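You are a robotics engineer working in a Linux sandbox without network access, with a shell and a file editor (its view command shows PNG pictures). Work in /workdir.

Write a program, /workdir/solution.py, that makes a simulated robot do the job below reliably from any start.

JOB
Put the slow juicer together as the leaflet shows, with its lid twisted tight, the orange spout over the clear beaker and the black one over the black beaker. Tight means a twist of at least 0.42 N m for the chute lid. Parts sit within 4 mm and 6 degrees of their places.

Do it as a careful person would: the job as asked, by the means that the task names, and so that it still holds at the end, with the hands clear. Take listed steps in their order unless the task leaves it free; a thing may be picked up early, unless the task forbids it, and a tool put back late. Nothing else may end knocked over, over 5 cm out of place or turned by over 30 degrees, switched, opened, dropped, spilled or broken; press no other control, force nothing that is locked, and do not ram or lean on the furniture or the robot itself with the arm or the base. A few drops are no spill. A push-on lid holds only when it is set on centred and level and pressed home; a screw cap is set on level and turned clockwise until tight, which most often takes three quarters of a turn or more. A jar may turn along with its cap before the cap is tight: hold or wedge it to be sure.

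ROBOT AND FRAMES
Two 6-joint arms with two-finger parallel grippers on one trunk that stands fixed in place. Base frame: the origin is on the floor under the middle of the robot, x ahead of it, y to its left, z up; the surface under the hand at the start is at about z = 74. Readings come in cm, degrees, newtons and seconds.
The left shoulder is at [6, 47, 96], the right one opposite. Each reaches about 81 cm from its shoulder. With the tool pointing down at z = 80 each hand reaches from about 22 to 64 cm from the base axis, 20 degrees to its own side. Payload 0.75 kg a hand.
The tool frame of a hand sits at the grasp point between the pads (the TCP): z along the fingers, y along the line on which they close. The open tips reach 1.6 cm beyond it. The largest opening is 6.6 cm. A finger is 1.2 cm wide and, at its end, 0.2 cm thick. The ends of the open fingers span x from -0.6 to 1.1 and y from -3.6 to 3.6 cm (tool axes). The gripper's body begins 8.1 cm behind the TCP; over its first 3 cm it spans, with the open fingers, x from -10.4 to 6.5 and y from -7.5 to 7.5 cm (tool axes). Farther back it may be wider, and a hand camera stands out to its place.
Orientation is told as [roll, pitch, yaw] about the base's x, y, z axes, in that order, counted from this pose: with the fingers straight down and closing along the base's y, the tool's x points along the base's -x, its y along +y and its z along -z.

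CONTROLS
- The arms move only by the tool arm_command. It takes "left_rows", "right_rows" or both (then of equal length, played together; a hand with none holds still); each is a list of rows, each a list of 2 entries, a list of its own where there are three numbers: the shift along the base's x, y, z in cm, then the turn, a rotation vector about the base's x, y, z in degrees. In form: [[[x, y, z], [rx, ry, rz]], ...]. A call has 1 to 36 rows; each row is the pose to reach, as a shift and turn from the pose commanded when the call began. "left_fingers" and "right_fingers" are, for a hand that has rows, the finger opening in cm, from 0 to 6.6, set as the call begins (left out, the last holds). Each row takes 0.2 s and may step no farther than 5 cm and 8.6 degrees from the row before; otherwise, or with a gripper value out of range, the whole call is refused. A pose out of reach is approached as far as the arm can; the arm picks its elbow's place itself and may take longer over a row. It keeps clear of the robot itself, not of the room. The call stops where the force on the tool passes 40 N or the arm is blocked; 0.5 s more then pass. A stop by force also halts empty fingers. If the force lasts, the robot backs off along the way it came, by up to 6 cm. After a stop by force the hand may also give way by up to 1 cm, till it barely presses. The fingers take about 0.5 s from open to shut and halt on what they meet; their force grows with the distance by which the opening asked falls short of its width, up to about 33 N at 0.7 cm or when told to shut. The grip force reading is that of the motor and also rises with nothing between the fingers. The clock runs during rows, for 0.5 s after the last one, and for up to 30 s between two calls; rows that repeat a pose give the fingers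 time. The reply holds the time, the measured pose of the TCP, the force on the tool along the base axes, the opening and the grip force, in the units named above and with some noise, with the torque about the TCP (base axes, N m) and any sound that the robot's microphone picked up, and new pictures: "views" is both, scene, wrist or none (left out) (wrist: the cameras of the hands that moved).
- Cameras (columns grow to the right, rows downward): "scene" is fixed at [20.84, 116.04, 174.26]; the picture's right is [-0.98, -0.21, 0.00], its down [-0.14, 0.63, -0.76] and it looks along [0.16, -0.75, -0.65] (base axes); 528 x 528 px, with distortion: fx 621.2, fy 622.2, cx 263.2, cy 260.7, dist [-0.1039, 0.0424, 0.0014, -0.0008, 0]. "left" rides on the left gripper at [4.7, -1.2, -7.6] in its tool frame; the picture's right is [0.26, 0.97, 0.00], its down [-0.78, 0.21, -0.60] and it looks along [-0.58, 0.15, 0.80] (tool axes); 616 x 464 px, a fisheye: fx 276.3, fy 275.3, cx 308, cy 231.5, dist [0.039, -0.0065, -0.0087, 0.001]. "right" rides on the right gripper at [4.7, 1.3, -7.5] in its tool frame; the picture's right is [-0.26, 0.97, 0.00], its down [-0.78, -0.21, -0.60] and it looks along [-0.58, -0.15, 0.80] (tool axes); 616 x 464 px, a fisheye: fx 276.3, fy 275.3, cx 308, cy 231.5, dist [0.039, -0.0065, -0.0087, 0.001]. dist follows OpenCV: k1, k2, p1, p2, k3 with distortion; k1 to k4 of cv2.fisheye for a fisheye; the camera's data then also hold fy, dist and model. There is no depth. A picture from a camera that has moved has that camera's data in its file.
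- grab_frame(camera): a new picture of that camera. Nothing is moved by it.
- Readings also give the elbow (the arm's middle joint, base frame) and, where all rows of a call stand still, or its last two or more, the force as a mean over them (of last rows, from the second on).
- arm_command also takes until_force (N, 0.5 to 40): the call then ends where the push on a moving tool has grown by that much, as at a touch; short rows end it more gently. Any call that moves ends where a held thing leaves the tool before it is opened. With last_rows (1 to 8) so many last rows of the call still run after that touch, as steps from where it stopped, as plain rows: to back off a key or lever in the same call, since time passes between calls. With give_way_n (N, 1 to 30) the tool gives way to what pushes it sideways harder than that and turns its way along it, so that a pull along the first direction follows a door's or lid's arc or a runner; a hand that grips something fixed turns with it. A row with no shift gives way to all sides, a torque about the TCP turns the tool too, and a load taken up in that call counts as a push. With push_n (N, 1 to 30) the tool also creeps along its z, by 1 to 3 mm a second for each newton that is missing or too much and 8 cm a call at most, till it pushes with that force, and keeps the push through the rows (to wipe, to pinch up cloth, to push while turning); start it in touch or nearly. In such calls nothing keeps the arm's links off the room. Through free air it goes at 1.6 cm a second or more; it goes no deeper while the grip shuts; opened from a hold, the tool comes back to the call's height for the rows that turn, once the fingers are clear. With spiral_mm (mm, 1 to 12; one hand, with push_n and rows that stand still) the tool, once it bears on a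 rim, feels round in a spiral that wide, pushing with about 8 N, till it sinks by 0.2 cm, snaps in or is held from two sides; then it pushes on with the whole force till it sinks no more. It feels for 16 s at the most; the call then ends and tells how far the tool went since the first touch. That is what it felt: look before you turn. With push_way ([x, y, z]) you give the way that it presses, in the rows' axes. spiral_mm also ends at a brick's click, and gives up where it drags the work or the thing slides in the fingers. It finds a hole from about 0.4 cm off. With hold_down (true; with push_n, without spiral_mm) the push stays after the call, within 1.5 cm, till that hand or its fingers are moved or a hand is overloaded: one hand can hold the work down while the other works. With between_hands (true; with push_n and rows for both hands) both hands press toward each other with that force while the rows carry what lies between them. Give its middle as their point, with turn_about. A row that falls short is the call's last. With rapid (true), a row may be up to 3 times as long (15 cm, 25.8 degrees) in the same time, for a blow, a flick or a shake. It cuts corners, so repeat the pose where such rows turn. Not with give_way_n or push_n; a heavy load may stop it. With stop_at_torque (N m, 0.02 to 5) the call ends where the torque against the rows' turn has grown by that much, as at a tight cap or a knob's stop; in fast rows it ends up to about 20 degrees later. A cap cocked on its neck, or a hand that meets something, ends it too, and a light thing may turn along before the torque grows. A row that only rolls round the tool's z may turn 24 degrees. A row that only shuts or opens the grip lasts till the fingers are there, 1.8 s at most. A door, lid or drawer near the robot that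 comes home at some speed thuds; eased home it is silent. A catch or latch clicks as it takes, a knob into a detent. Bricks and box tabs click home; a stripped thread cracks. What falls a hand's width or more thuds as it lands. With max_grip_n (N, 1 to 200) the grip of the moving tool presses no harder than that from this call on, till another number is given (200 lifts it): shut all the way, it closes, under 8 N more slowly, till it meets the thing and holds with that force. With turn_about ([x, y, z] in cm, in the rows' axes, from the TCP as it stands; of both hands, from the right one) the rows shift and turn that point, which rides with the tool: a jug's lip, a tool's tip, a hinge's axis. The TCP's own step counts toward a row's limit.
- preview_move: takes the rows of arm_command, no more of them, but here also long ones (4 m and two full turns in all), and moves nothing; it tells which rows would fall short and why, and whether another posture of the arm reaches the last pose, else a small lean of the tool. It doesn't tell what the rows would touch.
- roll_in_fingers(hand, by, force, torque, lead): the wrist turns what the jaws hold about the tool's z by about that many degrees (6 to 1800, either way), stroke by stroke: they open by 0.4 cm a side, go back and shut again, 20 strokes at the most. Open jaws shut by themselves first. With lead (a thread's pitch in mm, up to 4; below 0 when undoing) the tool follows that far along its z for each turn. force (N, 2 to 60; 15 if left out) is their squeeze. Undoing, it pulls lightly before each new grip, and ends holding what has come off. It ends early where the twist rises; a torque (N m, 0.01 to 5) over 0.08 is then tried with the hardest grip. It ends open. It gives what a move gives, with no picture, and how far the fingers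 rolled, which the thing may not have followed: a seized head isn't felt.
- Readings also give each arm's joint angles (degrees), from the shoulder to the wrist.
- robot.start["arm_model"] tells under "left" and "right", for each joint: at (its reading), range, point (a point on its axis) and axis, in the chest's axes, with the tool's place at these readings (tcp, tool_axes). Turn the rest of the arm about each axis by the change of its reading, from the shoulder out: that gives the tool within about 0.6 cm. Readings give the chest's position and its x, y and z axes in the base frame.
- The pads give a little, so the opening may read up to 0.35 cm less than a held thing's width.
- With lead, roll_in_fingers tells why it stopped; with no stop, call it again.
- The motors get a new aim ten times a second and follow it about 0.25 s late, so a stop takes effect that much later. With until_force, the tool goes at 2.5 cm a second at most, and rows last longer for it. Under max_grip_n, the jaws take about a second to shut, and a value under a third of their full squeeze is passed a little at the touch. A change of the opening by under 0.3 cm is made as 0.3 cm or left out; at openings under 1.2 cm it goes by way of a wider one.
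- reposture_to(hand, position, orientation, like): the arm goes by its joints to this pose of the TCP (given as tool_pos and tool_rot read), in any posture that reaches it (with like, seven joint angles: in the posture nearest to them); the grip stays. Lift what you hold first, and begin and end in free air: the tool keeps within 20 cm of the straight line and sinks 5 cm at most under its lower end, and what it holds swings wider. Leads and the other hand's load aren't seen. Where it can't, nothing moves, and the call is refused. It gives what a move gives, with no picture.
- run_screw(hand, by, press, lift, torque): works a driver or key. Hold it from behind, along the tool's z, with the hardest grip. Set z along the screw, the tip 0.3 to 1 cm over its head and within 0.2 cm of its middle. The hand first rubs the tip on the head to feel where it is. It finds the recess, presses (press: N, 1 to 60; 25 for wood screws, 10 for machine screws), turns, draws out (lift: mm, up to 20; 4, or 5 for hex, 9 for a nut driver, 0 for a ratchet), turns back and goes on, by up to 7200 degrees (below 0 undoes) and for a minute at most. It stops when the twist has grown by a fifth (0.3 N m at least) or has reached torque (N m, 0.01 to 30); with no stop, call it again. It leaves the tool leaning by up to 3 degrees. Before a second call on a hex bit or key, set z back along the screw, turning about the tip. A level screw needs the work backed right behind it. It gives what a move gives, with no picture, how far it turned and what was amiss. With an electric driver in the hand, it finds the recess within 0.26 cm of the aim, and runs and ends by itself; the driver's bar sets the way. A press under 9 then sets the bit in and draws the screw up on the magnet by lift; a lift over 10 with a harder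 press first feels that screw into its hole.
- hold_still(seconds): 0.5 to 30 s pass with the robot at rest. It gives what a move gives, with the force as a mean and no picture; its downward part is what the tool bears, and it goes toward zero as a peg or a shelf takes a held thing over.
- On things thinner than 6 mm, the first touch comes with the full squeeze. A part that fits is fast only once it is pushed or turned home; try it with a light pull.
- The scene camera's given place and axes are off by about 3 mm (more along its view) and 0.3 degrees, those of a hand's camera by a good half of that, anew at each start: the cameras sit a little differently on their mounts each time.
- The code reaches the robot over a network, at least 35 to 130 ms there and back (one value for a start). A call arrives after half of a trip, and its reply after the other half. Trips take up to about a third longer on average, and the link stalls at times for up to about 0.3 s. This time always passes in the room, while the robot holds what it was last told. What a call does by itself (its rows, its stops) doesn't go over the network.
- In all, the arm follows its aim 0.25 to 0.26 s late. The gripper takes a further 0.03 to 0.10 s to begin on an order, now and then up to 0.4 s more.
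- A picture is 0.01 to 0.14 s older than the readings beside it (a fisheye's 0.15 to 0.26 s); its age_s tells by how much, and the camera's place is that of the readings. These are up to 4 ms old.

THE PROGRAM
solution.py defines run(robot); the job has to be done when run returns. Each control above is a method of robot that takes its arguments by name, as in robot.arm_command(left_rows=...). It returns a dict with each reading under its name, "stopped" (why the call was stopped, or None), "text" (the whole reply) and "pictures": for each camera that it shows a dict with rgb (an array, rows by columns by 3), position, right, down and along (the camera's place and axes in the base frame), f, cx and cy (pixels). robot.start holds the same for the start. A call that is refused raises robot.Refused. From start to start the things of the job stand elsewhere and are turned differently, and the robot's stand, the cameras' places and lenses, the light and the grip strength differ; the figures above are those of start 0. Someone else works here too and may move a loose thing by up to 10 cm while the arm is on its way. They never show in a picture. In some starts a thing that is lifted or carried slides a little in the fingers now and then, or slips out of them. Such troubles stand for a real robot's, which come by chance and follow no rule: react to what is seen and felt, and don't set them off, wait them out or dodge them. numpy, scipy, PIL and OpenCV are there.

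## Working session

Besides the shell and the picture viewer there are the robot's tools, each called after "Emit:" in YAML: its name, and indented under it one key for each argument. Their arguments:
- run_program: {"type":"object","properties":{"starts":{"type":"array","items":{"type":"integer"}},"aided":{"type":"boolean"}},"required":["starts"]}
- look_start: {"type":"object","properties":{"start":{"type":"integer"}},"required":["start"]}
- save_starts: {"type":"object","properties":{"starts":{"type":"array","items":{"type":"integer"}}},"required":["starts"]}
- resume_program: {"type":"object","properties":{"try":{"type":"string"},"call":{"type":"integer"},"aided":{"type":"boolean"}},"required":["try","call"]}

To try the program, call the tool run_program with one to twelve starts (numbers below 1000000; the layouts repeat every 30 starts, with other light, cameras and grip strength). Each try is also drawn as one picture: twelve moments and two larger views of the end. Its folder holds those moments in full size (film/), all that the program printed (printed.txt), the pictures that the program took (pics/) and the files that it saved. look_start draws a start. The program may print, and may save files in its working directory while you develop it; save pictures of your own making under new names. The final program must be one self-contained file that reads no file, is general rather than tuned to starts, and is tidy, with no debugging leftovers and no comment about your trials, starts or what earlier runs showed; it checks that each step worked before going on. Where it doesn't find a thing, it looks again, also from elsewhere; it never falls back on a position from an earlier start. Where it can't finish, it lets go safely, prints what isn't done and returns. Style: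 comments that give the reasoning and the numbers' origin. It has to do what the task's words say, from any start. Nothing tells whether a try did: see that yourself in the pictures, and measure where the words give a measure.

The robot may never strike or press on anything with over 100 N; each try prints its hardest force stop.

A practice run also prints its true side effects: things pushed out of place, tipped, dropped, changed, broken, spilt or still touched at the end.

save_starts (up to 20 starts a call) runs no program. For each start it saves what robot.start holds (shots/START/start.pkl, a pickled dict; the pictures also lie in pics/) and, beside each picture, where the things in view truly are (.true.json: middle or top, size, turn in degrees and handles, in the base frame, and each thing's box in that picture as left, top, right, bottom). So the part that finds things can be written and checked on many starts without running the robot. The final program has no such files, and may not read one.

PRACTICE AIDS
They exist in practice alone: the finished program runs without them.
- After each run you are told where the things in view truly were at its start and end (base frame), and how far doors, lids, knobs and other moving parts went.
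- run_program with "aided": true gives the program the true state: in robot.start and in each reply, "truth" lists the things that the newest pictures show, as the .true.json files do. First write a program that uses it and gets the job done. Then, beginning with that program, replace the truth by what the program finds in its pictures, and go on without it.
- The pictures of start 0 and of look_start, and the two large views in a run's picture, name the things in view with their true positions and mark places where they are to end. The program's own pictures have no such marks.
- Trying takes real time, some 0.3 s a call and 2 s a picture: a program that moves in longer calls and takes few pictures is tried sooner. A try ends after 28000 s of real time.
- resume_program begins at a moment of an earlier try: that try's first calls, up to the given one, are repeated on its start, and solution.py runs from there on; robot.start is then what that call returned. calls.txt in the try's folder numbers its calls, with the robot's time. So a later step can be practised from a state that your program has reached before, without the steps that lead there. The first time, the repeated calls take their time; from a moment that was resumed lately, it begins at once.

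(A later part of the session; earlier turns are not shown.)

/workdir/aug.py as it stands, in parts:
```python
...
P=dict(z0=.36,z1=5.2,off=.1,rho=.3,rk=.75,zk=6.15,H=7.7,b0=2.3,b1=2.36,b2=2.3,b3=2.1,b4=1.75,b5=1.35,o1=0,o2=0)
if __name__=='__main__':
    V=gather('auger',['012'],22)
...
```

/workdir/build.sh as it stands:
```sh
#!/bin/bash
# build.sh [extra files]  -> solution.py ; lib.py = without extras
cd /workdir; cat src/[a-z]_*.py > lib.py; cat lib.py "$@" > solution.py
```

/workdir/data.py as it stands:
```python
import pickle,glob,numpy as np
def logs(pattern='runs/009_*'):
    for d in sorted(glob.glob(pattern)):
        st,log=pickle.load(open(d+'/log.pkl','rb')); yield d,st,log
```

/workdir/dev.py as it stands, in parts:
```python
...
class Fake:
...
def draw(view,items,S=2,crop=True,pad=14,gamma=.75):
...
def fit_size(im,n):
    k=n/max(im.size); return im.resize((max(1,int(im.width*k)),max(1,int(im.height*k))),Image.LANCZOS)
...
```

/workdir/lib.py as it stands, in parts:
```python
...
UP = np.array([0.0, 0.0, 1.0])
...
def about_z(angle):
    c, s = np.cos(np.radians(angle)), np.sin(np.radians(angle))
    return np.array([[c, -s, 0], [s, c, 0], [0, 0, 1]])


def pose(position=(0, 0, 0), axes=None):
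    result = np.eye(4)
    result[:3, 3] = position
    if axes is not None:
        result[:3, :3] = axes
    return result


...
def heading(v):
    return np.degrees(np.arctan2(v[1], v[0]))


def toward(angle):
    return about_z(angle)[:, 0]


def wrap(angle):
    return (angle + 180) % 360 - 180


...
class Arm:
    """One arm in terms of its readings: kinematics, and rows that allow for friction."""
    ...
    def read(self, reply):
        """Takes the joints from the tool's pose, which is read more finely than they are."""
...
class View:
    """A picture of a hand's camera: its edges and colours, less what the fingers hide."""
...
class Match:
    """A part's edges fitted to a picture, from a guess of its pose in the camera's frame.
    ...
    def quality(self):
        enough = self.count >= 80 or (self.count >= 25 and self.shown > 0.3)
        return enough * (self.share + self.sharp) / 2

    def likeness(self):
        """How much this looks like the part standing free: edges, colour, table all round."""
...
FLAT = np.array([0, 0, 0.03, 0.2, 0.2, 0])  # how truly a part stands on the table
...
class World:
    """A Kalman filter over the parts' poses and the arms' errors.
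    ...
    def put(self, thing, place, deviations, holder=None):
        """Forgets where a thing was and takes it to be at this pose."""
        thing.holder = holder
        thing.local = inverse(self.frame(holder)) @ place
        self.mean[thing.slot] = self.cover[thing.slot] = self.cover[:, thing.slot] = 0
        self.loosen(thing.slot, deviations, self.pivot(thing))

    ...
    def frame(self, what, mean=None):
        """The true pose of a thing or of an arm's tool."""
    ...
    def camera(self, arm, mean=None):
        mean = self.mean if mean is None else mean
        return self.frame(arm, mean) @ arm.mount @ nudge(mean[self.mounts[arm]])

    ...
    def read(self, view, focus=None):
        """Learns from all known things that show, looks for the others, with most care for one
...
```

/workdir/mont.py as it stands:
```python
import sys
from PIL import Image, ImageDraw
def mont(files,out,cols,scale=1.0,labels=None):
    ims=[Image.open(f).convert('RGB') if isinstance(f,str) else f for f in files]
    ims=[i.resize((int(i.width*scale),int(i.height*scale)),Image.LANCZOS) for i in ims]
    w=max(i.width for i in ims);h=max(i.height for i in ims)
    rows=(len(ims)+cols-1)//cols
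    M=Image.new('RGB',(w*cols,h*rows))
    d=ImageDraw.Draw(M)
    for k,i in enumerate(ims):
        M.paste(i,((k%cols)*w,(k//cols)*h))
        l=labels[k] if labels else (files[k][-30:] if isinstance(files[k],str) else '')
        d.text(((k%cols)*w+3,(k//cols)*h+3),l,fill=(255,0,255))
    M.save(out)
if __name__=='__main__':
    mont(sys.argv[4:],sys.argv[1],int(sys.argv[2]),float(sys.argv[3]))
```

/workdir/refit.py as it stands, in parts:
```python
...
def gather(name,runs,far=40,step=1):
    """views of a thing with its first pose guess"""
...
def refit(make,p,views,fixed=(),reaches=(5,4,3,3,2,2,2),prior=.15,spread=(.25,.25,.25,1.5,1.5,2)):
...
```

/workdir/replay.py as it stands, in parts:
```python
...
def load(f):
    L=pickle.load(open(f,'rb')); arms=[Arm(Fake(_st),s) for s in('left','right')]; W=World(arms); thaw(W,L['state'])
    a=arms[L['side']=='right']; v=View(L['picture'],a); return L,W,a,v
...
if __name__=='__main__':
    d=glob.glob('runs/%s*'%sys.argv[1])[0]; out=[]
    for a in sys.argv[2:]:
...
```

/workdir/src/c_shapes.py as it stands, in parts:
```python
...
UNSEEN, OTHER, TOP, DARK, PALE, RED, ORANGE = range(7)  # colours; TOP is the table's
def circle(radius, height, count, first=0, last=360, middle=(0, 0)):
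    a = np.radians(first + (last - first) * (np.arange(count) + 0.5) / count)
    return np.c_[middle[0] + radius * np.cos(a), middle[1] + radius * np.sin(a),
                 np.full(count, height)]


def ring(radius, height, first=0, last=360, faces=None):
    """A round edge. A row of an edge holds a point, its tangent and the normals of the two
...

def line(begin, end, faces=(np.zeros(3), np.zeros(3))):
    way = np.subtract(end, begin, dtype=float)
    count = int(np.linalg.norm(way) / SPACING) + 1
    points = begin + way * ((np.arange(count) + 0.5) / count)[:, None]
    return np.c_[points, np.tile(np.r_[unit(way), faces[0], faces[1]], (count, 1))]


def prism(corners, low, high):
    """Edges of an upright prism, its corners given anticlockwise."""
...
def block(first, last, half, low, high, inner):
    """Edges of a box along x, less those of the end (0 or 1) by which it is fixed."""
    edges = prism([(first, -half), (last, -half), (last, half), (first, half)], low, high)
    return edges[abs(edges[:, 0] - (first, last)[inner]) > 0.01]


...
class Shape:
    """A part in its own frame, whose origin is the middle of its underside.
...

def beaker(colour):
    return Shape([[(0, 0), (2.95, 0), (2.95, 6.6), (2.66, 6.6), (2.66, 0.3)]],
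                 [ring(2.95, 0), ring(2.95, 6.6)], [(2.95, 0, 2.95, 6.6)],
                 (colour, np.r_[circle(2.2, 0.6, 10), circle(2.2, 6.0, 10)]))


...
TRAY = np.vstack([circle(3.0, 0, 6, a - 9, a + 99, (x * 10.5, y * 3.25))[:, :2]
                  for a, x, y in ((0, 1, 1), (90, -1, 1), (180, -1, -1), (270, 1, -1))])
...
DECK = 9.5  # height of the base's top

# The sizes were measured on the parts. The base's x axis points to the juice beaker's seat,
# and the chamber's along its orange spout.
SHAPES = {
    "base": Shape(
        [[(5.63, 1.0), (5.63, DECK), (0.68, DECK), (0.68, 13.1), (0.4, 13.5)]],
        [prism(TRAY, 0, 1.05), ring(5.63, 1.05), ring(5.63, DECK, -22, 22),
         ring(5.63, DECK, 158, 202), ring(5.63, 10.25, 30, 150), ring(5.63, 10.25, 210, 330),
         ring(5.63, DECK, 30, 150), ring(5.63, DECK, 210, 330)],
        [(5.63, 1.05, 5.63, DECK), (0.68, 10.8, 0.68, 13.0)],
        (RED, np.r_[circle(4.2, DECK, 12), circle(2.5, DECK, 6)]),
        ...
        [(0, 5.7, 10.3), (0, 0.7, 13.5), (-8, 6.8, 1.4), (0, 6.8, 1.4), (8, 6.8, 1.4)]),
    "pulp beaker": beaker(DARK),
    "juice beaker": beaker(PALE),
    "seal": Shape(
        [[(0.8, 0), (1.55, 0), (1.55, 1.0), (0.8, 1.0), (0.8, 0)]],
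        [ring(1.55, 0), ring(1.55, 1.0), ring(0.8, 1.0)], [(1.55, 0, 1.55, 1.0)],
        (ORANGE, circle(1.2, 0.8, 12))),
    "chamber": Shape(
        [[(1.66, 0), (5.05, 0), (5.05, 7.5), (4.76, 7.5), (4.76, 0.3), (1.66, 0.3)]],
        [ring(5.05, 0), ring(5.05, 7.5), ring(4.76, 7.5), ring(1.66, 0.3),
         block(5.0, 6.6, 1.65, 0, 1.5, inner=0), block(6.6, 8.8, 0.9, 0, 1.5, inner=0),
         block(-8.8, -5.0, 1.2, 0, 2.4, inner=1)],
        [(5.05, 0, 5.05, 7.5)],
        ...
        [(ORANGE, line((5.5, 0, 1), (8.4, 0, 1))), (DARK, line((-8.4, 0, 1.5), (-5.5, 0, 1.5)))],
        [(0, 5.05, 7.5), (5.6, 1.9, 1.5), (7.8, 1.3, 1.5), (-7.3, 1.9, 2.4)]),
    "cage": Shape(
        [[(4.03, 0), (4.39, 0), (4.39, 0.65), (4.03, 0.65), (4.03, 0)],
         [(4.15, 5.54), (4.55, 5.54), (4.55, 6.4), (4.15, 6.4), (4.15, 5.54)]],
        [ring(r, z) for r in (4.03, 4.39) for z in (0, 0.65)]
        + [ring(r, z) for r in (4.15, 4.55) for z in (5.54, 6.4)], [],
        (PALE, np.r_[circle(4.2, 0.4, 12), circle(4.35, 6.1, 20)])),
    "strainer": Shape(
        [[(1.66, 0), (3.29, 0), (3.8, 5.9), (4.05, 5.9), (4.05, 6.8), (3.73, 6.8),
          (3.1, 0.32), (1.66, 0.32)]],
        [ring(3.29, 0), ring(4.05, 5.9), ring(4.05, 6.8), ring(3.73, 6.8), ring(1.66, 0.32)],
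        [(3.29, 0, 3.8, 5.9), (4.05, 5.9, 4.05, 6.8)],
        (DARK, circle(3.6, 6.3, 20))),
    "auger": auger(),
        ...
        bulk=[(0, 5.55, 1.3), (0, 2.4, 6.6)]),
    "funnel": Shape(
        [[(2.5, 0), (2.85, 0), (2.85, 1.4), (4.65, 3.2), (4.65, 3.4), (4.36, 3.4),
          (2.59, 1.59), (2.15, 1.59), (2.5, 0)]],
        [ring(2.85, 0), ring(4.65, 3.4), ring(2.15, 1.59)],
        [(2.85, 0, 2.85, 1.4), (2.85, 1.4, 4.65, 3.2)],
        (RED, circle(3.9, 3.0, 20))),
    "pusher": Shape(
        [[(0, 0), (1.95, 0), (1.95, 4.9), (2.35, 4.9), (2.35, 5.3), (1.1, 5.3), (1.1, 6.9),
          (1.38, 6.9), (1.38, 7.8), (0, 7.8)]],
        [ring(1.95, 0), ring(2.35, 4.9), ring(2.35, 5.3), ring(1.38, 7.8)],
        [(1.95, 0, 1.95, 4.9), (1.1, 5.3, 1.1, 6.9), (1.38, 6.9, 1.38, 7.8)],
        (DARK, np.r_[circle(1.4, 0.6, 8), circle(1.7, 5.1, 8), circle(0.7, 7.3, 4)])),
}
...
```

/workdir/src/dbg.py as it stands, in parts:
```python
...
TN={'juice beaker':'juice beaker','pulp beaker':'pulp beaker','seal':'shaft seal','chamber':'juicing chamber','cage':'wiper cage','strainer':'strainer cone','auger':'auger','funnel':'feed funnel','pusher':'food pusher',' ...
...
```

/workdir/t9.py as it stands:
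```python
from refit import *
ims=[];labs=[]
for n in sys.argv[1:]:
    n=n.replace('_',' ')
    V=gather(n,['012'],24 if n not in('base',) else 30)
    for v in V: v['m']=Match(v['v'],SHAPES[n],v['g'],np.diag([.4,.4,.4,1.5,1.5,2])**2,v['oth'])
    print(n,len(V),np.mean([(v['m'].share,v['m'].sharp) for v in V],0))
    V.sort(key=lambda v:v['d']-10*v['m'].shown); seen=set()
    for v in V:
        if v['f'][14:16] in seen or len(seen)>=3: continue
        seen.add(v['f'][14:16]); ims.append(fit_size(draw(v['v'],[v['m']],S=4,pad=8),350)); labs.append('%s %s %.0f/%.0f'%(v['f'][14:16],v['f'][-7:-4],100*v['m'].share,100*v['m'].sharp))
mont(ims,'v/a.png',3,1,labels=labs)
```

View /workdir/v/a.png

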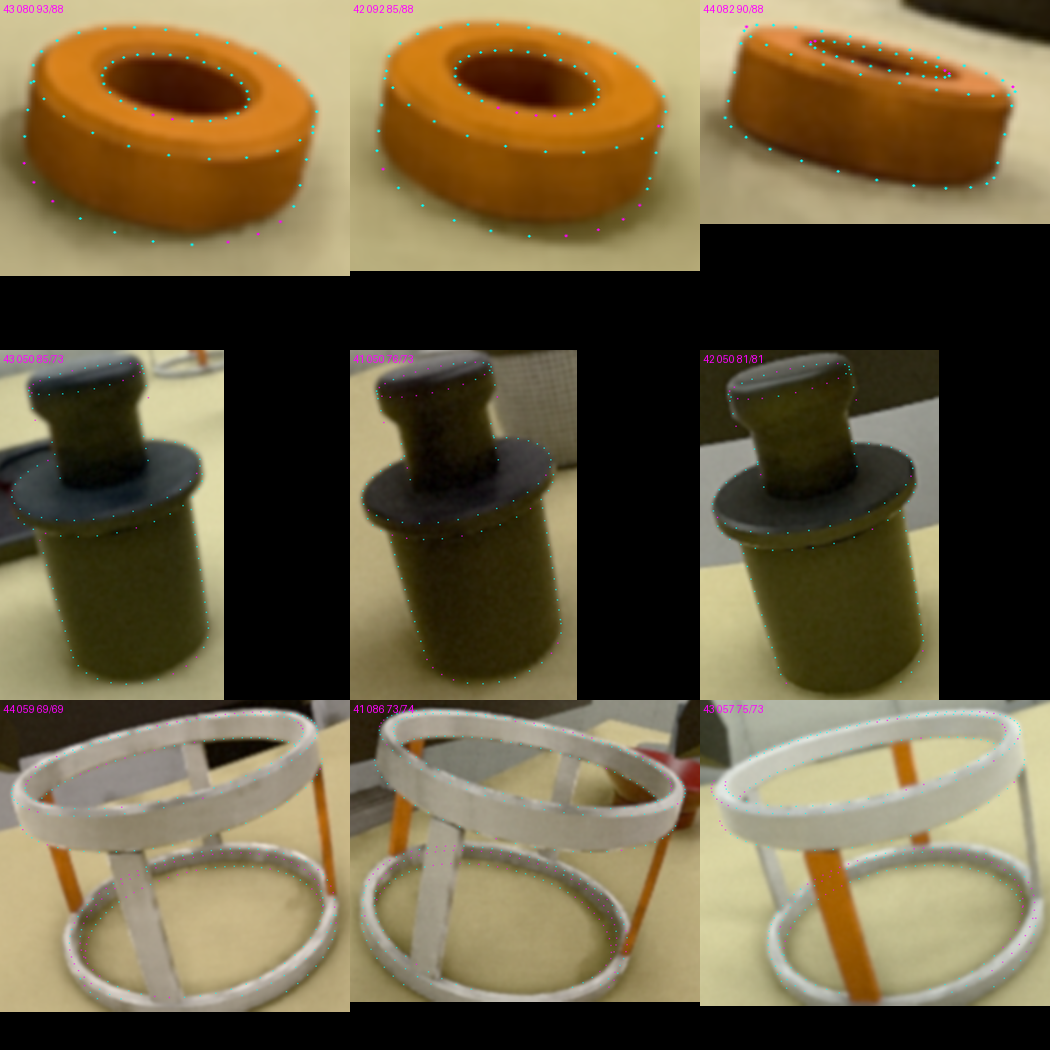

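```bash
cd /workdir && cat > rf.py <<'EOF'
from refit import *
M={}
def seal(r,rb,zb,rt,zt,H,ri,zi):
    return Shape([[(ri,0),(rb,0),(r,zb),(r,zt),(rt,H),(ri,zi),(ri,0)]],[ring(rb,0,faces=(-90,-45)),ring(r,zb,faces=(-45,0)),ring(r,zt),ring(rt,H,faces=(45,90)),ring(ri,zi)],[(r,zb,r,zt)],SHAPES['seal'].mark)
M['seal']=seal,dict(r=1.55,rb=1.4,zb=.14,rt=1.4,zt=.88,H=1.0,ri=.78,zi=.9),('H',)
def pusher(r,rb,zb,rf,z1,z2,rn,zn,rk,zk,zt,rt,H):
    return Shape([[(0,0),(rb,0),(r,zb),(r,z1),(rf,z1),(rf,z2),(rn,z2),(rn,zn),(rk,zk),(rk,zt),(rt,H),(0,H)]],
      [ring(rb,0,faces=(-90,-45)),ring(r,zb,faces=(-45,0)),ring(rf,z1),ring(rf,z2),ring(rk,zt,faces=(0,45)),ring(rt,H,faces=(45,90)),ring(rn,z2)],[(r,zb,r,z1),(rn,z2,rn,zn),(rn,zn,rk,zk),(rk,zk,rk,zt)],SHAPES['pusher'].mark)
M['pusher']=pusher,dict(r=1.95,rb=1.8,zb=.15,rf=2.35,z1=4.9,z2=5.3,rn=1.1,zn=6.5,rk=1.38,zk=7.0,zt=7.6,rt=1.15,H=7.8),('H',)
def cage(a,b,h,c,d,z,H):
    return Shape([[(a,0),(b,0),(b,h),(a,h),(a,0)],[(c,z),(d,z),(d,H),(c,H),(c,z)]],[ring(r,y) for r in(a,b) for y in(0,h)]+[ring(r,y) for r in(c,d) for y in(z,H)],[],SHAPES['cage'].mark)
M['cage']=cage,dict(a=4.03,b=4.39,h=.65,c=4.15,d=4.55,z=5.54,H=6.4),('H',)
def lid(R,Rb,h,h2,r,ri,H):
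    return Shape([[(ri,.9),(Rb,0),(R,h),(r,h2),(r,H),(ri,H),(ri,.9)]],[ring(Rb,0),ring(R,h),ring(r,h2),ring(r,H),ring(ri,H)],[(Rb,0,R,h),(r,h2,r,H)],SHAPES['lid'].mark)
M['lid']=lid,dict(R=5.55,Rb=5.55,h=1.23,h2=1.23,r=2.4,ri=2.13,H=6.6),('H',)
def funnel(r,z,R,Z,ri,zi,H):
    return Shape([[(2.5,0),(r,0),(r,z),(R,Z),(R,H),(R-.29,H),(2.59,zi),(ri,zi),(2.5,0)]],[ring(r,0),ring(R,H),ring(ri,zi)],[(r,0,r,z),(r,z,R,Z)],SHAPES['funnel'].mark)
M['funnel']=funnel,dict(r=2.85,z=1.4,R=4.65,Z=3.2,ri=2.15,zi=1.59,H=3.4),('H',)
def strainer(r,r1,z,R,Ri,H,hole,f):
    return Shape([[(hole,0),(r,0),(r1,z),(R,z),(R,H),(Ri,H),(3.1,f),(hole,f)]],[ring(r,0),ring(R,z),ring(R,H),ring(Ri,H),ring(hole,f)],[(r,0,r1,z),(R,z,R,H)],SHAPES['strainer'].mark)
M['strainer']=strainer,dict(r=3.29,r1=3.8,z=5.9,R=4.05,Ri=3.73,H=6.8,hole=1.66,f=.32),('H',)
def bk(r,R,H): return Shape([[(0,0),(r,0),(R,H),(R-.29,H),(r-.29,.3)]],[ring(r,0),ring(R,H)],[(r,0,R,H)],SHAPES['pulp beaker'].mark)
M['pulp beaker']=M['juice beaker']=bk,dict(r=2.95,R=2.95,H=6.6),('H',)
if __name__=='__main__':
  for n in sys.argv[1:]:
    n=n.replace('_',' '); make,P,fixed=M[n]; V=gather(n,['012','010'] if n!='seal' else ['012'],26); print('##',n,len(V))
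    V=sorted(V,key=lambda v:v['d'])[:24]
    for v in V: v['g']=Match(v['v'],SHAPES[n],v['g'],np.diag([.4,.4,.4,1.5,1.5,2])**2,v['oth']).pose
    import io,contextlib; o=io.StringIO()
    with contextlib.redirect_stdout(o): p=refit(make,P,V,fixed=fixed,reaches=(4,3,3,2,2,2))
    o=o.getvalue().split('\n'); print(o[0][:12],'->',o[-3]); print(o[-2],flush=True)
EOF
(export OMP_NUM_THREADS=1; python rf.py seal pusher cage pulp_beaker > /tmp/a.txt 2>&1 & python rf.py lid funnel strainer juice_beaker > /tmp/b.txt 2>&1; wait); cat /tmp/a.txt /tmp/b.txt; python - <<'EOF'
import pickle
st=pickle.load(open('/workdir/runs/012_start41/look030.pkl','rb'))
import glob
T={}
for f in glob.glob('/workdir/runs/012_start41/look*.pkl'):
    T.update(pickle.load(open(f,'rb'))['truth'])
for n,t in T.items(): print(n,t['size'])
EOF
```

```text
## seal 16
[0.95 0.94]  -> [0.96 0.94] r=1.56 rb=1.51 zb=0.09 rt=1.46 zt=0.89 ri=0.79 zi=0.91
sd r=0.01 rb=0.03 zb=0.03 rt=0.03 zt=0.02 ri=0.01 zi=0.02
## pusher 22
[0.81 0.78]  -> [0.89 0.85] r=1.95 rb=1.81 zb=0.14 rf=2.35 z1=4.88 z2=5.21 rn=1.08 zn=6.73 rk=1.38 zk=7.19 zt=7.80 rt=1.41
sd r=0.01 rb=0.05 zb=0.04 rf=0.01 z1=0.02 z2=0.02 rn=0.01 zn=0.05 rk=0.01 zk=0.05 zt=0.04 rt=0.04
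## cage 14
[0.75 0.76]  -> [0.76 0.77] a=4.07 b=4.39 h=0.71 c=4.13 d=4.51 z=5.55
sd a=0.01 b=0.01 h=0.01 c=0.01 d=0.01 z=0.01
## pulp beaker 13
[0.95 0.95]  -> [0.95 0.95] r=2.94 R=2.95
sd r=0.02 R=0.01
## lid 11
[0.90 0.89]  -> [0.91 0.90] R=5.58 Rb=5.60 h=1.20 h2=1.34 r=2.43 ri=2.11
sd R=0.01 Rb=0.02 h=0.02 h2=0.02 r=0.01 ri=0.01
## funnel 14
[0.89 0.91]  -> [0.96 0.96] r=2.82 z=1.24 R=4.72 Z=3.40 ri=2.15 zi=1.49
sd r=0.02 z=0.03 R=0.02 Z=0.02 ri=0.01 zi=0.01
## strainer 16
[0.88 0.90]  -> [0.90 0.91] r=3.34 r1=3.91 z=5.86 R=4.03 Ri=3.73 hole=1.66 f=0.28
sd r=0.02 r1=0.02 z=0.01 R=0.02 Ri=0.02 hole=0.02 f=0.05
## juice beaker 25
[0.92 0.90]  -> [0.92 0.89] r=2.93 R=2.94
sd r=0.01 R=0.01
juice beaker [5.9, 5.9, 6.6]
pulp beaker [5.9, 5.9, 6.6]
shaft seal [3.1, 3.1, 1.0]
juicing chamber [17.6, 10.1, 7.5]
wiper cage [9.1, 9.1, 6.4]
strainer cone [8.1, 8.1, 6.8]
auger [5.4, 5.4, 7.7]
feed funnel [9.3, 9.3, 3.4]
food pusher [4.7, 4.7, 7.8]
chute lid [11.1, 11.1, 6.6]
slow juicer base [27.0, 12.5, 13.5]
juicer leaflet [42.0, 19.3, 26.5]
long post [2.1, 2.0, 13.5]
```

```bash
cd /workdir && python - <<'EOF'
s=open('src/c_shapes.py').read()
def rep(a,b):
    global s
    assert s.count(a)==1,a
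    s=s.replace(a,b)
rep('''        [ring(1.55, 0), ring(1.55, 1.0), ring(0.8, 1.0)], [(1.55, 0, 1.55, 1.0)],''',
'''        [ring(1.5, 0), ring(1.55, 0.89), ring(1.46, 1.0, faces=(45, 90)), ring(0.79, 0.91)],
        [(1.55, 0.1, 1.55, 0.9)],''')
rep('''[[(0.8, 0), (1.55, 0), (1.55, 1.0), (0.8, 1.0), (0.8, 0)]]''','''[[(0.79, 0), (1.5, 0), (1.55, 0.89), (1.46, 1.0), (0.79, 0.91), (0.79, 0)]]''')
a=s.index('    "cage": Shape('); b=s.index('        (PALE, np.r_[circle(4.2, 0.4')
s=s[:a]+'''    "cage": Shape(
        [[(4.07, 0), (4.39, 0), (4.39, 0.7), (4.07, 0.7), (4.07, 0)],
         [(4.13, 5.55), (4.53, 5.55), (4.53, 6.4), (4.13, 6.4), (4.13, 5.55)]],
        [*hoop(4.07, 4.39, 0, 0.7), *hoop(4.13, 4.53, 5.55, 6.4)], [],
'''+s[b:]
rep('''def line(begin''','''def hoop(inner, outer, low, high):
    """The outline of a hoop; where two of its faces show, they are too alike to tell apart."""
    return [ring(inner, low, faces=(180, -90)), ring(outer, low, faces=(-90, 0)),
            ring(outer, high, faces=(0, 90)), ring(inner, high, faces=(90, 180))]


def line(begin''')
a=s.index('    "strainer": Shape('); b=s.index('        (DARK, circle(3.6, 6.3')
s=s[:a]+'''    "strainer": Shape(
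        [[(1.66, 0), (3.33, 0), (3.9, 5.87), (4.04, 5.87), (4.04, 6.8), (3.73, 6.8),
          (3.1, 0.3), (1.66, 0.3)]],
        [ring(3.33, 0), ring(4.04, 5.87), ring(4.04, 6.8), ring(3.73, 6.8), ring(1.66, 0.3)],
        [(3.33, 0, 3.9, 5.87), (4.04, 5.87, 4.04, 6.8)],
'''+s[b:]
a=s.index('    "funnel": Shape('); b=s.index('        (DARK, np.r_[circle(1.4, 0.6')
s=s[:a]+'''    "funnel": Shape(
        [[(2.5, 0), (2.82, 0), (2.82, 1.26), (4.68, 3.4), (4.38, 3.4), (2.59, 1.5), (2.15, 1.5),
          (2.5, 0)]],
        [ring(2.82, 0), ring(4.68, 3.4), ring(2.15, 1.5)],
        [(2.82, 0, 2.82, 1.26), (2.82, 1.26, 4.68, 3.38)],
        (RED, circle(3.9, 3.0, 20))),
    "pusher": Shape(
        [[(0, 0), (1.9, 0), (1.95, 4.88), (2.35, 4.88), (2.35, 5.21), (1.08, 5.21), (1.08, 6.73),
          (1.38, 7.2), (1.38, 7.8), (0, 7.8)]],
        [ring(1.9, 0.04), ring(2.35, 4.88), ring(2.35, 5.21), ring(1.08, 5.21), ring(1.38, 7.8)],
        [(1.95, 0.1, 1.95, 4.88), (1.08, 5.21, 1.08, 6.73), (1.38, 7.2, 1.38, 7.8)],
'''+s[b:]
open('src/c_shapes.py','w').write(s)
EOF
./build.sh; rm -f v/a.png; python t9.py seal pusher cage funnel strainer; rm -f v/a.png; sed -i 's/size(draw(v\[.v.\],\[v\[.m.\]\],S=4,pad=8),350)/size(draw(v["v"],[v["m"]],S=3,pad=8),480)/' t9.py; python t9.py chamber base
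```

```text
seal 14 [0.96 0.94]
pusher 17 [0.83 0.80]
cage 8 [0.81 0.81]
funnel 10 [0.97 0.96]
strainer 5 [0.93 0.94]
chamber 15 [0.87 0.86]
base 22 [0.85 0.86]
```

View /workdir/v/a.png

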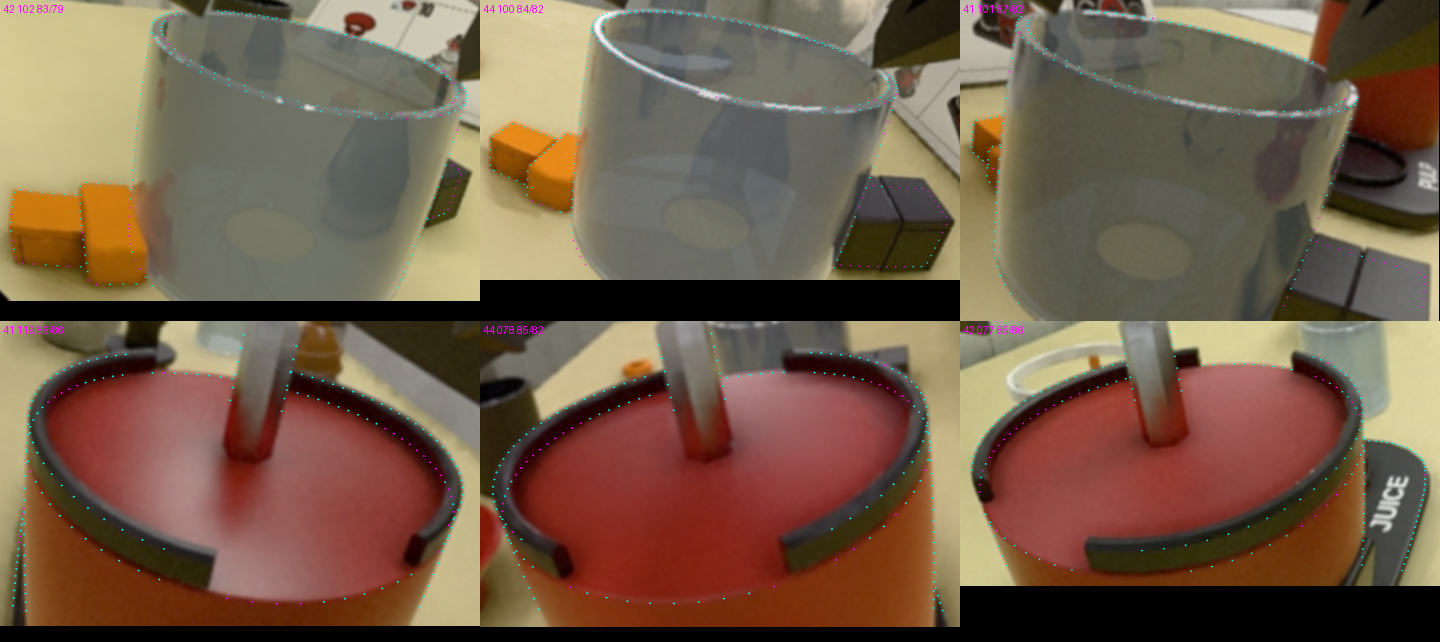

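```bash
cd /workdir && cat > rf2.py <<'EOF'
from rf import *
import io,contextlib
def chamber(R,Rb,Ri,hole,f,x1,w1,l1,h1,x2,w2,l2,h2,x3,w3,l3,h3):
    S=SHAPES['chamber']
    return Shape([[(hole,0),(Rb,0),(R,7.5),(Ri,7.5),(Ri,f),(hole,f)]],[ring(Rb,0),ring(R,7.5),ring(Ri,7.5),ring(hole,f),block(5.0,x1,w1,l1,h1,inner=0),block(x1,x2,w2,l2,h2,inner=0),block(-x3,-5.0,w3,l3,h3,inner=1)],[(Rb,0,R,7.5)],S.mark,S.keys,S.bulk)
M['chamber']=chamber,dict(R=5.05,Rb=5.05,Ri=4.76,hole=1.66,f=.3,x1=6.6,w1=1.65,l1=0,h1=1.5,x2=8.8,w2=.9,l2=0,h2=1.5,x3=8.8,w3=1.2,l3=0,h3=2.6),('R',)
def base(R,Rr,Ri,D,T,g1,g2,tz,tx,ty,tr,sr,Rb):
    S=SHAPES['base']; g1*=30; g2*=30
    tray=np.vstack([circle(tr,0,6,a-9,a+99,(x*(tx-tr),y*(ty-tr)))[:,:2] for a,x,y in((0,1,1),(90,-1,1),(180,-1,-1),(270,1,-1))])
    E=[prism(tray,0,tz),ring(Rb,tz),ring(R,D,-20,20),ring(R,D,168,192)]
    for a,b in((g1,180-g2),(180+g2,360-g1)):
        E+=[ring(Rr,D,a,b,faces=(0,-90)),ring(Ri,D,a,b,faces=(180,-90)),ring(Rr,T,a,b,faces=(0,90)),ring(Ri,T,a,b,faces=(90,180))]
        for e,s in((a,-1),(b,1)):
            t=s*toward(e+90); o=toward(e)
            E+=[line(Rr*o+D*UP,Rr*o+T*UP,(t,o)),line(Ri*o+D*UP,Ri*o+T*UP,(t,-o))]
    return Shape([[(Rb,1.0),(R,D),(sr,D),(sr,13.1),(.4,13.5)]],E,[(Rb,tz,R,D),(sr,10.8,sr,13.0)],S.mark,S.keys,S.bulk)
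M['base']=base,dict(R=5.63,Rr=5.63,Ri=5.25,D=9.5,T=10.25,g1=25/30,g2=18/30,tz=1.05,tx=13.5,ty=6.25,tr=3.,sr=.68,Rb=5.63),('D',)
n=sys.argv[1]; make,P,fixed=M[n]; V=gather(n,['012'],30 if n=='chamber' else 36); print('##',n,len(V))
V=sorted(V,key=lambda v:v['d'])[:30]
for v in V: v['g']=Match(v['v'],SHAPES[n],v['g'],np.diag([.4,.4,.4,1.5,1.5,.5])**2,v['oth']).pose
o=io.StringIO()
with contextlib.redirect_stdout(o): p=refit(make,P,V,fixed=fixed,reaches=(6,5,4,3,3,2,2,2),spread=(.25,.25,.25,1.5,1.5,.8),prior=.3)
o=o.getvalue().split('\n'); print(o[0][:12],'->',o[-3]); print(o[-2],flush=True)
mont([fit_size(draw(v['v'],[v['m']],S=3,pad=8),480) for v in V[1:12:4]],'v/%s.png'%n,3,1)
EOF
(export OMP_NUM_THREADS=1; python rf2.py chamber > /tmp/a.txt 2>&1 & python rf2.py base > /tmp/b.txt 2>&1; wait); cat /tmp/a.txt /tmp/b.txt; rm -f v/a.png; python -c "
from mont import mont; from PIL import Image
mont([Image.open('v/chamber.png'),Image.open('v/base.png')],'v/a.png',1,1)"
```

```text
## chamber 15
[0.88 0.86]  -> [0.92 0.89] Rb=5.04 Ri=4.75 hole=1.66 f=0.07 x1=6.60 w1=1.69 l1=-0.06 h1=1.50 x2=8.87 w2=0.92 l2=-0.07 h2=1.54 x3=8.90 w3=1.66 l3=-0.03 h3=2.55
sd Rb=0.01 Ri=0.01 hole=0.02 f=0.06 x1=0.02 w1=0.02 l1=0.05 h1=0.03 x2=0.02 w2=0.03 l2=0.04 h2=0.03 x3=0.02 w3=0.02 l3=0.04 h3=0.03
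## base 27
[0.88 0.87]  -> [0.93 0.91] R=5.63 Rr=5.63 Ri=5.28 T=10.20 g1=0.75 g2=0.74 tz=1.05 tx=13.49 ty=6.22 tr=3.50 sr=0.68 Rb=5.67
sd R=0.01 Rr=0.01 Ri=0.01 T=0.01 g1=0.01 g2=0.01 tz=0.02 tx=0.03 ty=0.02 tr=0.05 sr=0.01 Rb=0.01
```

View /workdir/v/a.png

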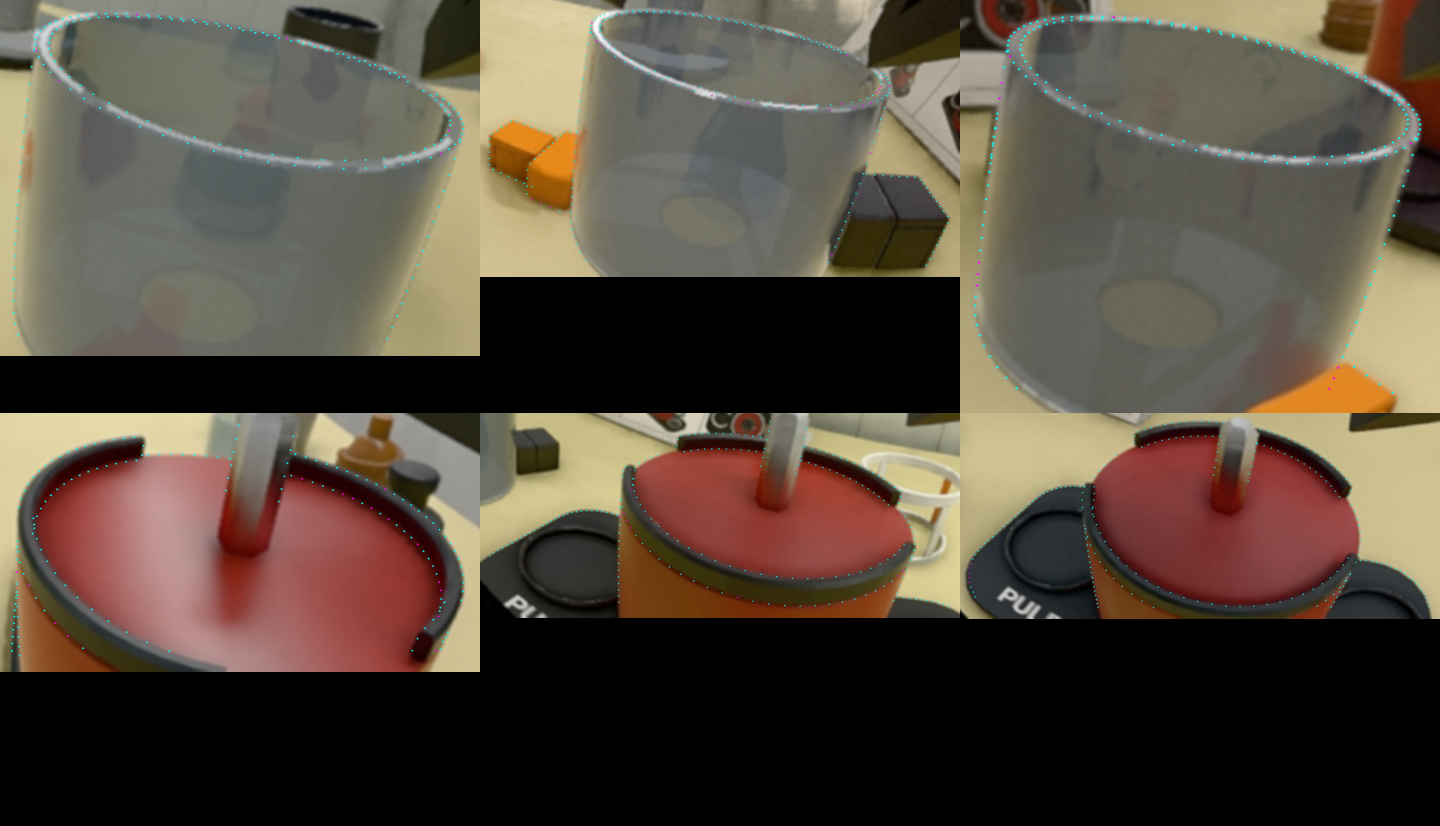

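```bash
cd /workdir && python - <<'EOF'
s=open('src/c_shapes.py').read()
def rep(a,b):
    global s
    assert s.count(a)==1,a
    s=s.replace(a,b)
a=s.index('TRAY = '); b=s.index('SEAT = ')
s=s[:a]+'''TRAY = np.vstack([circle(3.6, 0, 6, a - 9, a + 99, (x * 9.9, y * 2.63))[:, :2]
                  for a, x, y in ((0, 1, 1), (90, -1, 1), (180, -1, -1), (270, 1, -1))])
'''+s[b:]
rep('''        [prism(TRAY, 0, 1.05), ring(5.63, 1.05), ring(5.63, DECK, -22, 22),
         ring(5.63, DECK, 158, 202), ring(5.63, 10.25, 30, 150), ring(5.63, 10.25, 210, 330),
         ring(5.63, DECK, 30, 150), ring(5.63, DECK, 210, 330)],
''','''        [prism(TRAY, 0, 1.05), ring(5.66, 1.05), *rim(0), *rim(180)],
''')
rep('''def hoop(inner, outer, low, high):
    """The outline of a hoop; where two of its faces show, they are too alike to tell apart."""
    return [ring(inner, low, faces=(180, -90)), ring(outer, low, faces=(-90, 0)),
            ring(outer, high, faces=(0, 90)), ring(inner, high, faces=(90, 180))]
''','''def hoop(inner, outer, low, high, *arc):
    """The outline of a hoop; where two of its faces show, they are too alike to tell apart."""
    return [ring(inner, low, *arc, faces=(180, -90)), ring(outer, low, *arc, faces=(-90, 0)),
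            ring(outer, high, *arc, faces=(0, 90)), ring(inner, high, *arc, faces=(90, 180))]
''')
rep('''def beaker(colour):''','''def rim(gap):
    """Half of the rim on the base's deck, and the gap for a spout at which it begins."""
    first, last = gap + 22.5, gap + 157.5
    ends = [line(r * toward(a) + DECK * UP, r * toward(a) + (DECK + 0.7) * UP,
                 (toward(a + face), out * toward(a)))
            for a, face in ((first, -90), (last, 90)) for r, out in ((5.28, -1), (5.63, 1))]
    return [ring(5.63, DECK, gap - 20, gap + 20), *ends,
            *hoop(5.28, 5.63, DECK, DECK + 0.7, first, last)]


def beaker(colour):''')
rep('''ring(1.66, 0.3),
         block(5.0, 6.6, 1.65, 0, 1.5, inner=0), block(6.6, 8.8, 0.9, 0, 1.5, inner=0),
         block(-8.8, -5.0, 1.2, 0, 2.4, inner=1)],''','''ring(1.66, 0.1),
         block(5.0, 6.6, 1.68, 0, 1.5, inner=0), block(6.6, 8.85, 0.92, 0, 1.53, inner=0),
         block(-8.87, -5.0, 1.67, 0, 2.55, inner=1)],''')
rep('''[[(1.66, 0), (5.05, 0), (5.05, 7.5), (4.76, 7.5), (4.76, 0.3), (1.66, 0.3)]]''','''[[(1.66, 0), (5.05, 0), (5.05, 7.5), (4.76, 7.5), (4.76, 0.1), (1.66, 0.1)]]''')
rep('''(-7.3, 1.9, 2.4)''','''(-7.3, 2.3, 2.6)''')
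open('src/c_shapes.py','w').write(s)
EOF
./build.sh; ls runs/009_start30 | head -30; cat > surv.py <<'EOF'
from replay import *
def replay(d,n=8,verbose=False):
    fs=sorted(glob.glob(d+'/look*.pkl'))[:n]; arms=[Arm(Fake(_st),s) for s in('left','right')]; W=World(arms); T={}; log=[]
    for i,f in enumerate(fs):
        L=pickle.load(open(f,'rb')); T.update(L['truth'])
        for a in arms: a.q,a.width,a.lag,a.mount,_=L['state']['q'][a.side]
        a=arms[L['side']=='right']; v=View(L['picture'],a)
        if verbose:
            sp=W.spot
            def spot(view,th):
                m=sp(view,th)
                if m and m.likeness()>.3: print('   ',i,th.name,'%.2f (%.2f %.2f shown %.2f)'%(m.likeness(),m.share,m.sharp,m.shown),(W.camera(a)@m.pose)[:3,3])
                return m
            W.spot=spot
        fits=W.read(v); log.append(fits)
        if verbose: del W.spot; print(i,f[-7:-4],{t.name:round(m.quality(),2) for t,m in fits.items()})
    out=''; E=[]
    for n_,th in W.things.items():
        if TN[n_] not in T: out+=' %s:unseen'%n_; continue
        if th.local is None: out+=' %s:MISSING'%n_; continue
        e=W.frame(th)[:2,3]-T[TN[n_]]['centre'][:2]; E.append(np.linalg.norm(e))
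        if E[-1]>1.6: out+=' %s:%s'%(n_,e)
        if n_ in('chamber','auger'): out+=' %s yaw %.0f'%(n_,wrap(heading(W.frame(th)[:,0])-T[TN[n_]]['yaw']))
    print(d[-7:],'mean %.2f'%np.mean(E),out,flush=True); return W,T
if __name__=='__main__':
    for r in sys.argv[1:]:
        for d in sorted(glob.glob('runs/%s*'%r.rstrip('v'))): replay(d,verbose=r.endswith('v'))
EOF
python surv.py 012_start43v 012 2>&1 | cut -c1-220
```

```text
calls.txt
film
film.png
log.pkl
pics
printed.txt
solution.py
Traceback (most recent call last):
  File "/workdir/surv.py", line 27, in <module>
    for d in sorted(glob.glob('runs/%s*'%r.rstrip('v'))): replay(d,verbose=r.endswith('v'))
                                                          ~~~~~~^^^^^^^^^^^^^^^^^^^^^^^^^^^
  File "/workdir/surv.py", line 3, in replay
    fs=sorted(glob.glob(d+'/look*.pkl'))[:n]; arms=[Arm(Fake(_st),s) for s in('left','right')]; W=World(arms); T={}; log=[]
                                                             ^^^
NameError: name '_st' is not defined
```

```bash
cd /workdir && sed -i 's/^from replay import \*$/from replay import *\nfrom replay import _st/' surv.py && python - <<'EOF'
import pickle
L=pickle.load(open('/workdir/runs/009_start30/log.pkl','rb'))
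print(type(L),len(L))
if isinstance(L,(tuple,list)):
    for e in L[:4]:
        print(type(e), list(e.keys()) if isinstance(e,dict) else len(e))
EOF
head -30 t7.py | cut -c1-260; python surv.py 012_start43v 012 2>&1 | cut -c1-220
```

```text
<class 'tuple'> 2
<class 'dict'> ['stopped', 'text', 't', 'left_tool_pos', 'left_tool_rot', 'left_wrist_force', 'left_torque', 'left_width', 'left_finger_force', 'left_joint angles', 'left_elbow', 'right_tool_pos', 'right_tool_rot', 'right_wrist_force', 'right_torque', 'right_width', 'right_finger_force', 'right_joint angles', 'right_elbow', 'chest position', 'chest axes', 'truth', 'pictures', 'arm_model']
<class 'list'> 8
from dev import *
from data import logs
for k,(d,st,log) in enumerate(logs(sys.argv[1] if len(sys.argv)>1 else 'runs/009_*')):
    arms={s:Arm(Fake(st),s) for s in('left','right')}; W=World(list(arms.values())); T=truth_of(st,log)
    for n in T: W.put(W.things[n],T[n],[.05,.05,.03,.1,.1,.5])
    for e in log:
        a=arms[e['side']]; a.q=e['q']; v=View(e['rep']['pictures'][a.side],a); f=W.read(v)
    P=Planner(W); t=time.time(); out=[]
    for n in GRIPS:
        th=W.things[n]
        try:
            for i in range(3):
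                leg=P.next_leg(th); tool=leg.goal@leg.hold; t0=W.frame(th)@leg.hold
                out.append('%s:%s%d(%d>%d)c%.0f%s'%(n[:5],leg.arm.side[0],round(180-lean(tool)),heading(t0[:,2]),heading(tool[:,2]),leg.cost,'' if leg.final else '@%d,%d'%tuple(leg.goal[:2,3])))
                if leg.final: break
                W.put(th,leg.goal,FLAT)
        except Trouble as e: out.append('!!'+str(e))
        W.put(th,P.seat(th),FLAT,W.things['base'])
    print(d[-2:],T['base'][:2,3],'%.0fs'%(time.time()-t),*out)
    0 base 0.95 (0.99 0.97 shown 0.80) [46.78  2.79 73.72]
    0 pulp beaker 0.98 (0.98 0.99 shown 1.00) [50.66 49.31 70.99]
    0 seal 0.99 (1.00 0.99 shown 1.00) [35.35 33.49 73.34]
    0 chamber 0.75 (0.86 0.86 shown 1.00) [45.82 30.53 72.92]
    0 cage 0.70 (0.93 0.77 shown 0.94) [ 67.15 -25.19  73.30]
    0 strainer 0.39 (0.63 0.55 shown 1.00) [53.05 52.45 66.30]
    0 funnel 0.93 (0.95 0.96 shown 1.00) [30.83 18.80 73.22]
    0 pusher 0.32 (0.69 0.55 shown 1.00) [41.38 14.81 78.53]
    0 cage 0.72 (0.93 0.78 shown 0.92) [ 67.17 -25.04  73.31]
    0 chamber 0.76 (0.87 0.86 shown 1.00) [45.90 30.72 73.00]
    0 funnel 0.93 (0.95 0.96 shown 1.00) [30.90 18.96 73.27]
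    0 base 0.95 (0.99 0.97 shown 0.80) [46.84  2.94 73.76]
    0 pulp beaker 0.98 (0.98 0.99 shown 1.00) [50.73 49.47 71.17]
    0 cage 0.72 (0.94 0.77 shown 0.92) [ 69.19 -23.34  73.44]
    0 chamber 0.75 (0.87 0.87 shown 1.00) [47.65 32.24 74.12]
    0 funnel 0.94 (0.96 0.96 shown 1.00) [32.71 20.46 73.39]
    0 base 0.95 (0.99 0.97 shown 0.80) [48.74  4.51 73.96]
    0 cage 0.71 (0.93 0.76 shown 0.94) [ 70.08 -23.83  73.75]
    0 chamber 0.75 (0.87 0.85 shown 1.00) [48.05 31.84 73.97]
    0 funnel 0.93 (0.95 0.96 shown 1.00) [33.18 19.97 73.22]
    0 cage 0.70 (0.92 0.77 shown 0.94) [ 69.82 -23.60  73.85]
    0 chamber 0.79 (0.90 0.86 shown 1.00) [48.08 32.11 73.88]
    0 cage 0.72 (0.94 0.77 shown 0.93) [ 70.01 -23.67  73.97]
0 003 {'seal': np.float64(0.99), 'pulp beaker': np.float64(0.99), 'base': np.float64(0.98), 'funnel': np.float64(0.96), 'chamber': np.float64(0.88), 'cage': np.float64(0.85)}
1 006 {'base': np.float64(0.94), 'chamber': np.float64(0.92), 'pulp beaker': np.float64(1.0)}
2 009 {'base': np.float64(0.9), 'chamber': np.float64(0.88), 'pulp beaker': np.float64(0.89)}
    3 juice beaker 0.38 (0.74 0.66 shown 1.00) [32.21 46.74 80.17]
    3 lid 0.95 (0.97 0.97 shown 1.00) [32.90 50.38 74.14]
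3 012 {'base': np.float64(0.98), 'chamber': np.float64(0.87), 'funnel': np.float64(0.98), 'pulp beaker': np.float64(0.99), 'seal': np.float64(1.0), 'lid': np.float64(0.97)}
    4 juice beaker 0.91 (0.94 0.93 shown 1.00) [ 49.53 -19.86  71.91]
    4 strainer 0.68 (0.74 0.85 shown 1.00) [ 35.00 -27.15  72.92]
    4 auger 0.63 (0.74 0.78 shown 1.00) [ 32.61 -13.73  75.77]
    4 pusher 0.77 (0.81 0.90 shown 1.00) [36.46 -4.59 73.06]
    4 auger 0.62 (0.72 0.78 shown 1.00) [ 32.50 -13.82  75.78]
    4 strainer 0.65 (0.70 0.86 shown 1.00) [ 34.82 -27.17  73.33]
    4 pusher 0.78 (0.82 0.90 shown 1.00) [36.37 -4.69 73.14]
    4 auger 0.61 (0.71 0.77 shown 1.00) [ 32.44 -13.86  75.91]
    4 strainer 0.65 (0.70 0.86 shown 1.00) [ 34.76 -27.20  73.38]
    4 auger 0.63 (0.73 0.79 shown 1.00) [ 32.39 -13.91  75.95]
4 016 {'base': np.float64(0.94), 'funnel': np.float64(0.92), 'juice beaker': np.float64(0.94), 'pusher': np.float64(0.86), 'strainer': np.float64(0.78), 'auger': np.float64(0.76)}
5 019 {'base': np.float64(0.89), 'chamber': np.float64(0.85), 'cage': np.float64(0.91), 'juice beaker': np.float64(0.92)}
6 022 {'base': np.float64(0.99), 'cage': np.float64(0.88), 'juice beaker': np.float64(0.99)}
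7 025 {'base': np.float64(0.92), 'cage': np.float64(0.86), 'strainer': np.float64(0.87), 'juice beaker': np.float64(0.95), 'auger': np.float64(0.79), 'pusher': np.float64(0.87)}
start43 mean 0.66  chamber yaw 1 auger yaw 160
start41 mean 1.44  pulp beaker:[ 1.84 -0.12] seal:[ 2.04 -0.30] chamber:[ 1.63 -0.42] chamber yaw -1 auger yaw -33
start42 mean 0.77  chamber yaw -0 auger yaw 151
start43 mean 0.66  chamber yaw 1 auger yaw 160
start44 mean 0.66  chamber yaw 1 auger yaw 48
```

Emit:
save_starts:
  starts: [41,42,43,44]

```text
shots/41: start.pkl, pics/000_scene.true.json, pics/000_right.true.json, pics/000_left.true.json
shots/42: start.pkl, pics/000_scene.true.json, pics/000_right.true.json, pics/000_left.true.json
shots/43: start.pkl, pics/000_scene.true.json, pics/000_right.true.json, pics/000_left.true.json
shots/44: start.pkl, pics/000_scene.true.json, pics/000_right.true.json, pics/000_left.true.json
```

```bash
cd /workdir && ls shots | tr '\n' ' '; cat > t9.py <<'EOF'
from refit import *
fs=pickle.load(open('/tmp/augfiles.pkl','rb')); out=[]
dice=np.random.default_rng(1)
for f in fs[::2]:
    L,W,a,v=load(f); th=W.things['auger']; y=L['truth']['auger']['yaw']
    W.put(th,pose(W.frame(th)[:3,3],about_z(dice.uniform(0,360))),FLAT+[.4,.4,0,0,0,5]); t=time.time()
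    fits=W.read(v,th)
    out.append('%s d%.0f: %s %.0f (%.1fs)'%(f[14:16],np.linalg.norm(W.camera(a)[:3,3]-W.frame(th)[:3,3]),'%.2f'%fits[th].quality() if th in fits else 'X',wrap(heading(W.frame(th)[:,0])-y),time.time()-t))
print(*out,sep=' | ')
EOF
python t9.py
```

```text
0 1 10 11 12 13 14 15 16 17 18 19 2 20 21 22 23 24 25 26 27 28 29 3 30 31 32 33 34 35 36 37 38 39 4 41 42 43 44 5 6 7 8 9 41 d15: 0.82 -26 (0.7s) | 41 d18: 0.77 -45 (0.7s) | 41 d20: 0.79 21 (0.8s) | 41 d23: 0.79 2 (0.7s) | 42 d15: 0.97 0 (0.7s) | 42 d21: 0.89 131 (0.7s) | 42 d15: 0.94 0 (0.8s) | 42 d22: 0.88 -5 (0.8s) | 43 d16: 0.77 -6 (1.0s) | 43 d15: 0.82 -0 (1.2s) | 43 d15: 0.80 -1 (1.2s) | 43 d23: 0.80 10 (0.9s) | 44 d17: 0.97 19 (0.7s) | 44 d17: 0.90 -6 (0.7s) | 44 d17: 0.87 -2 (0.9s)
```

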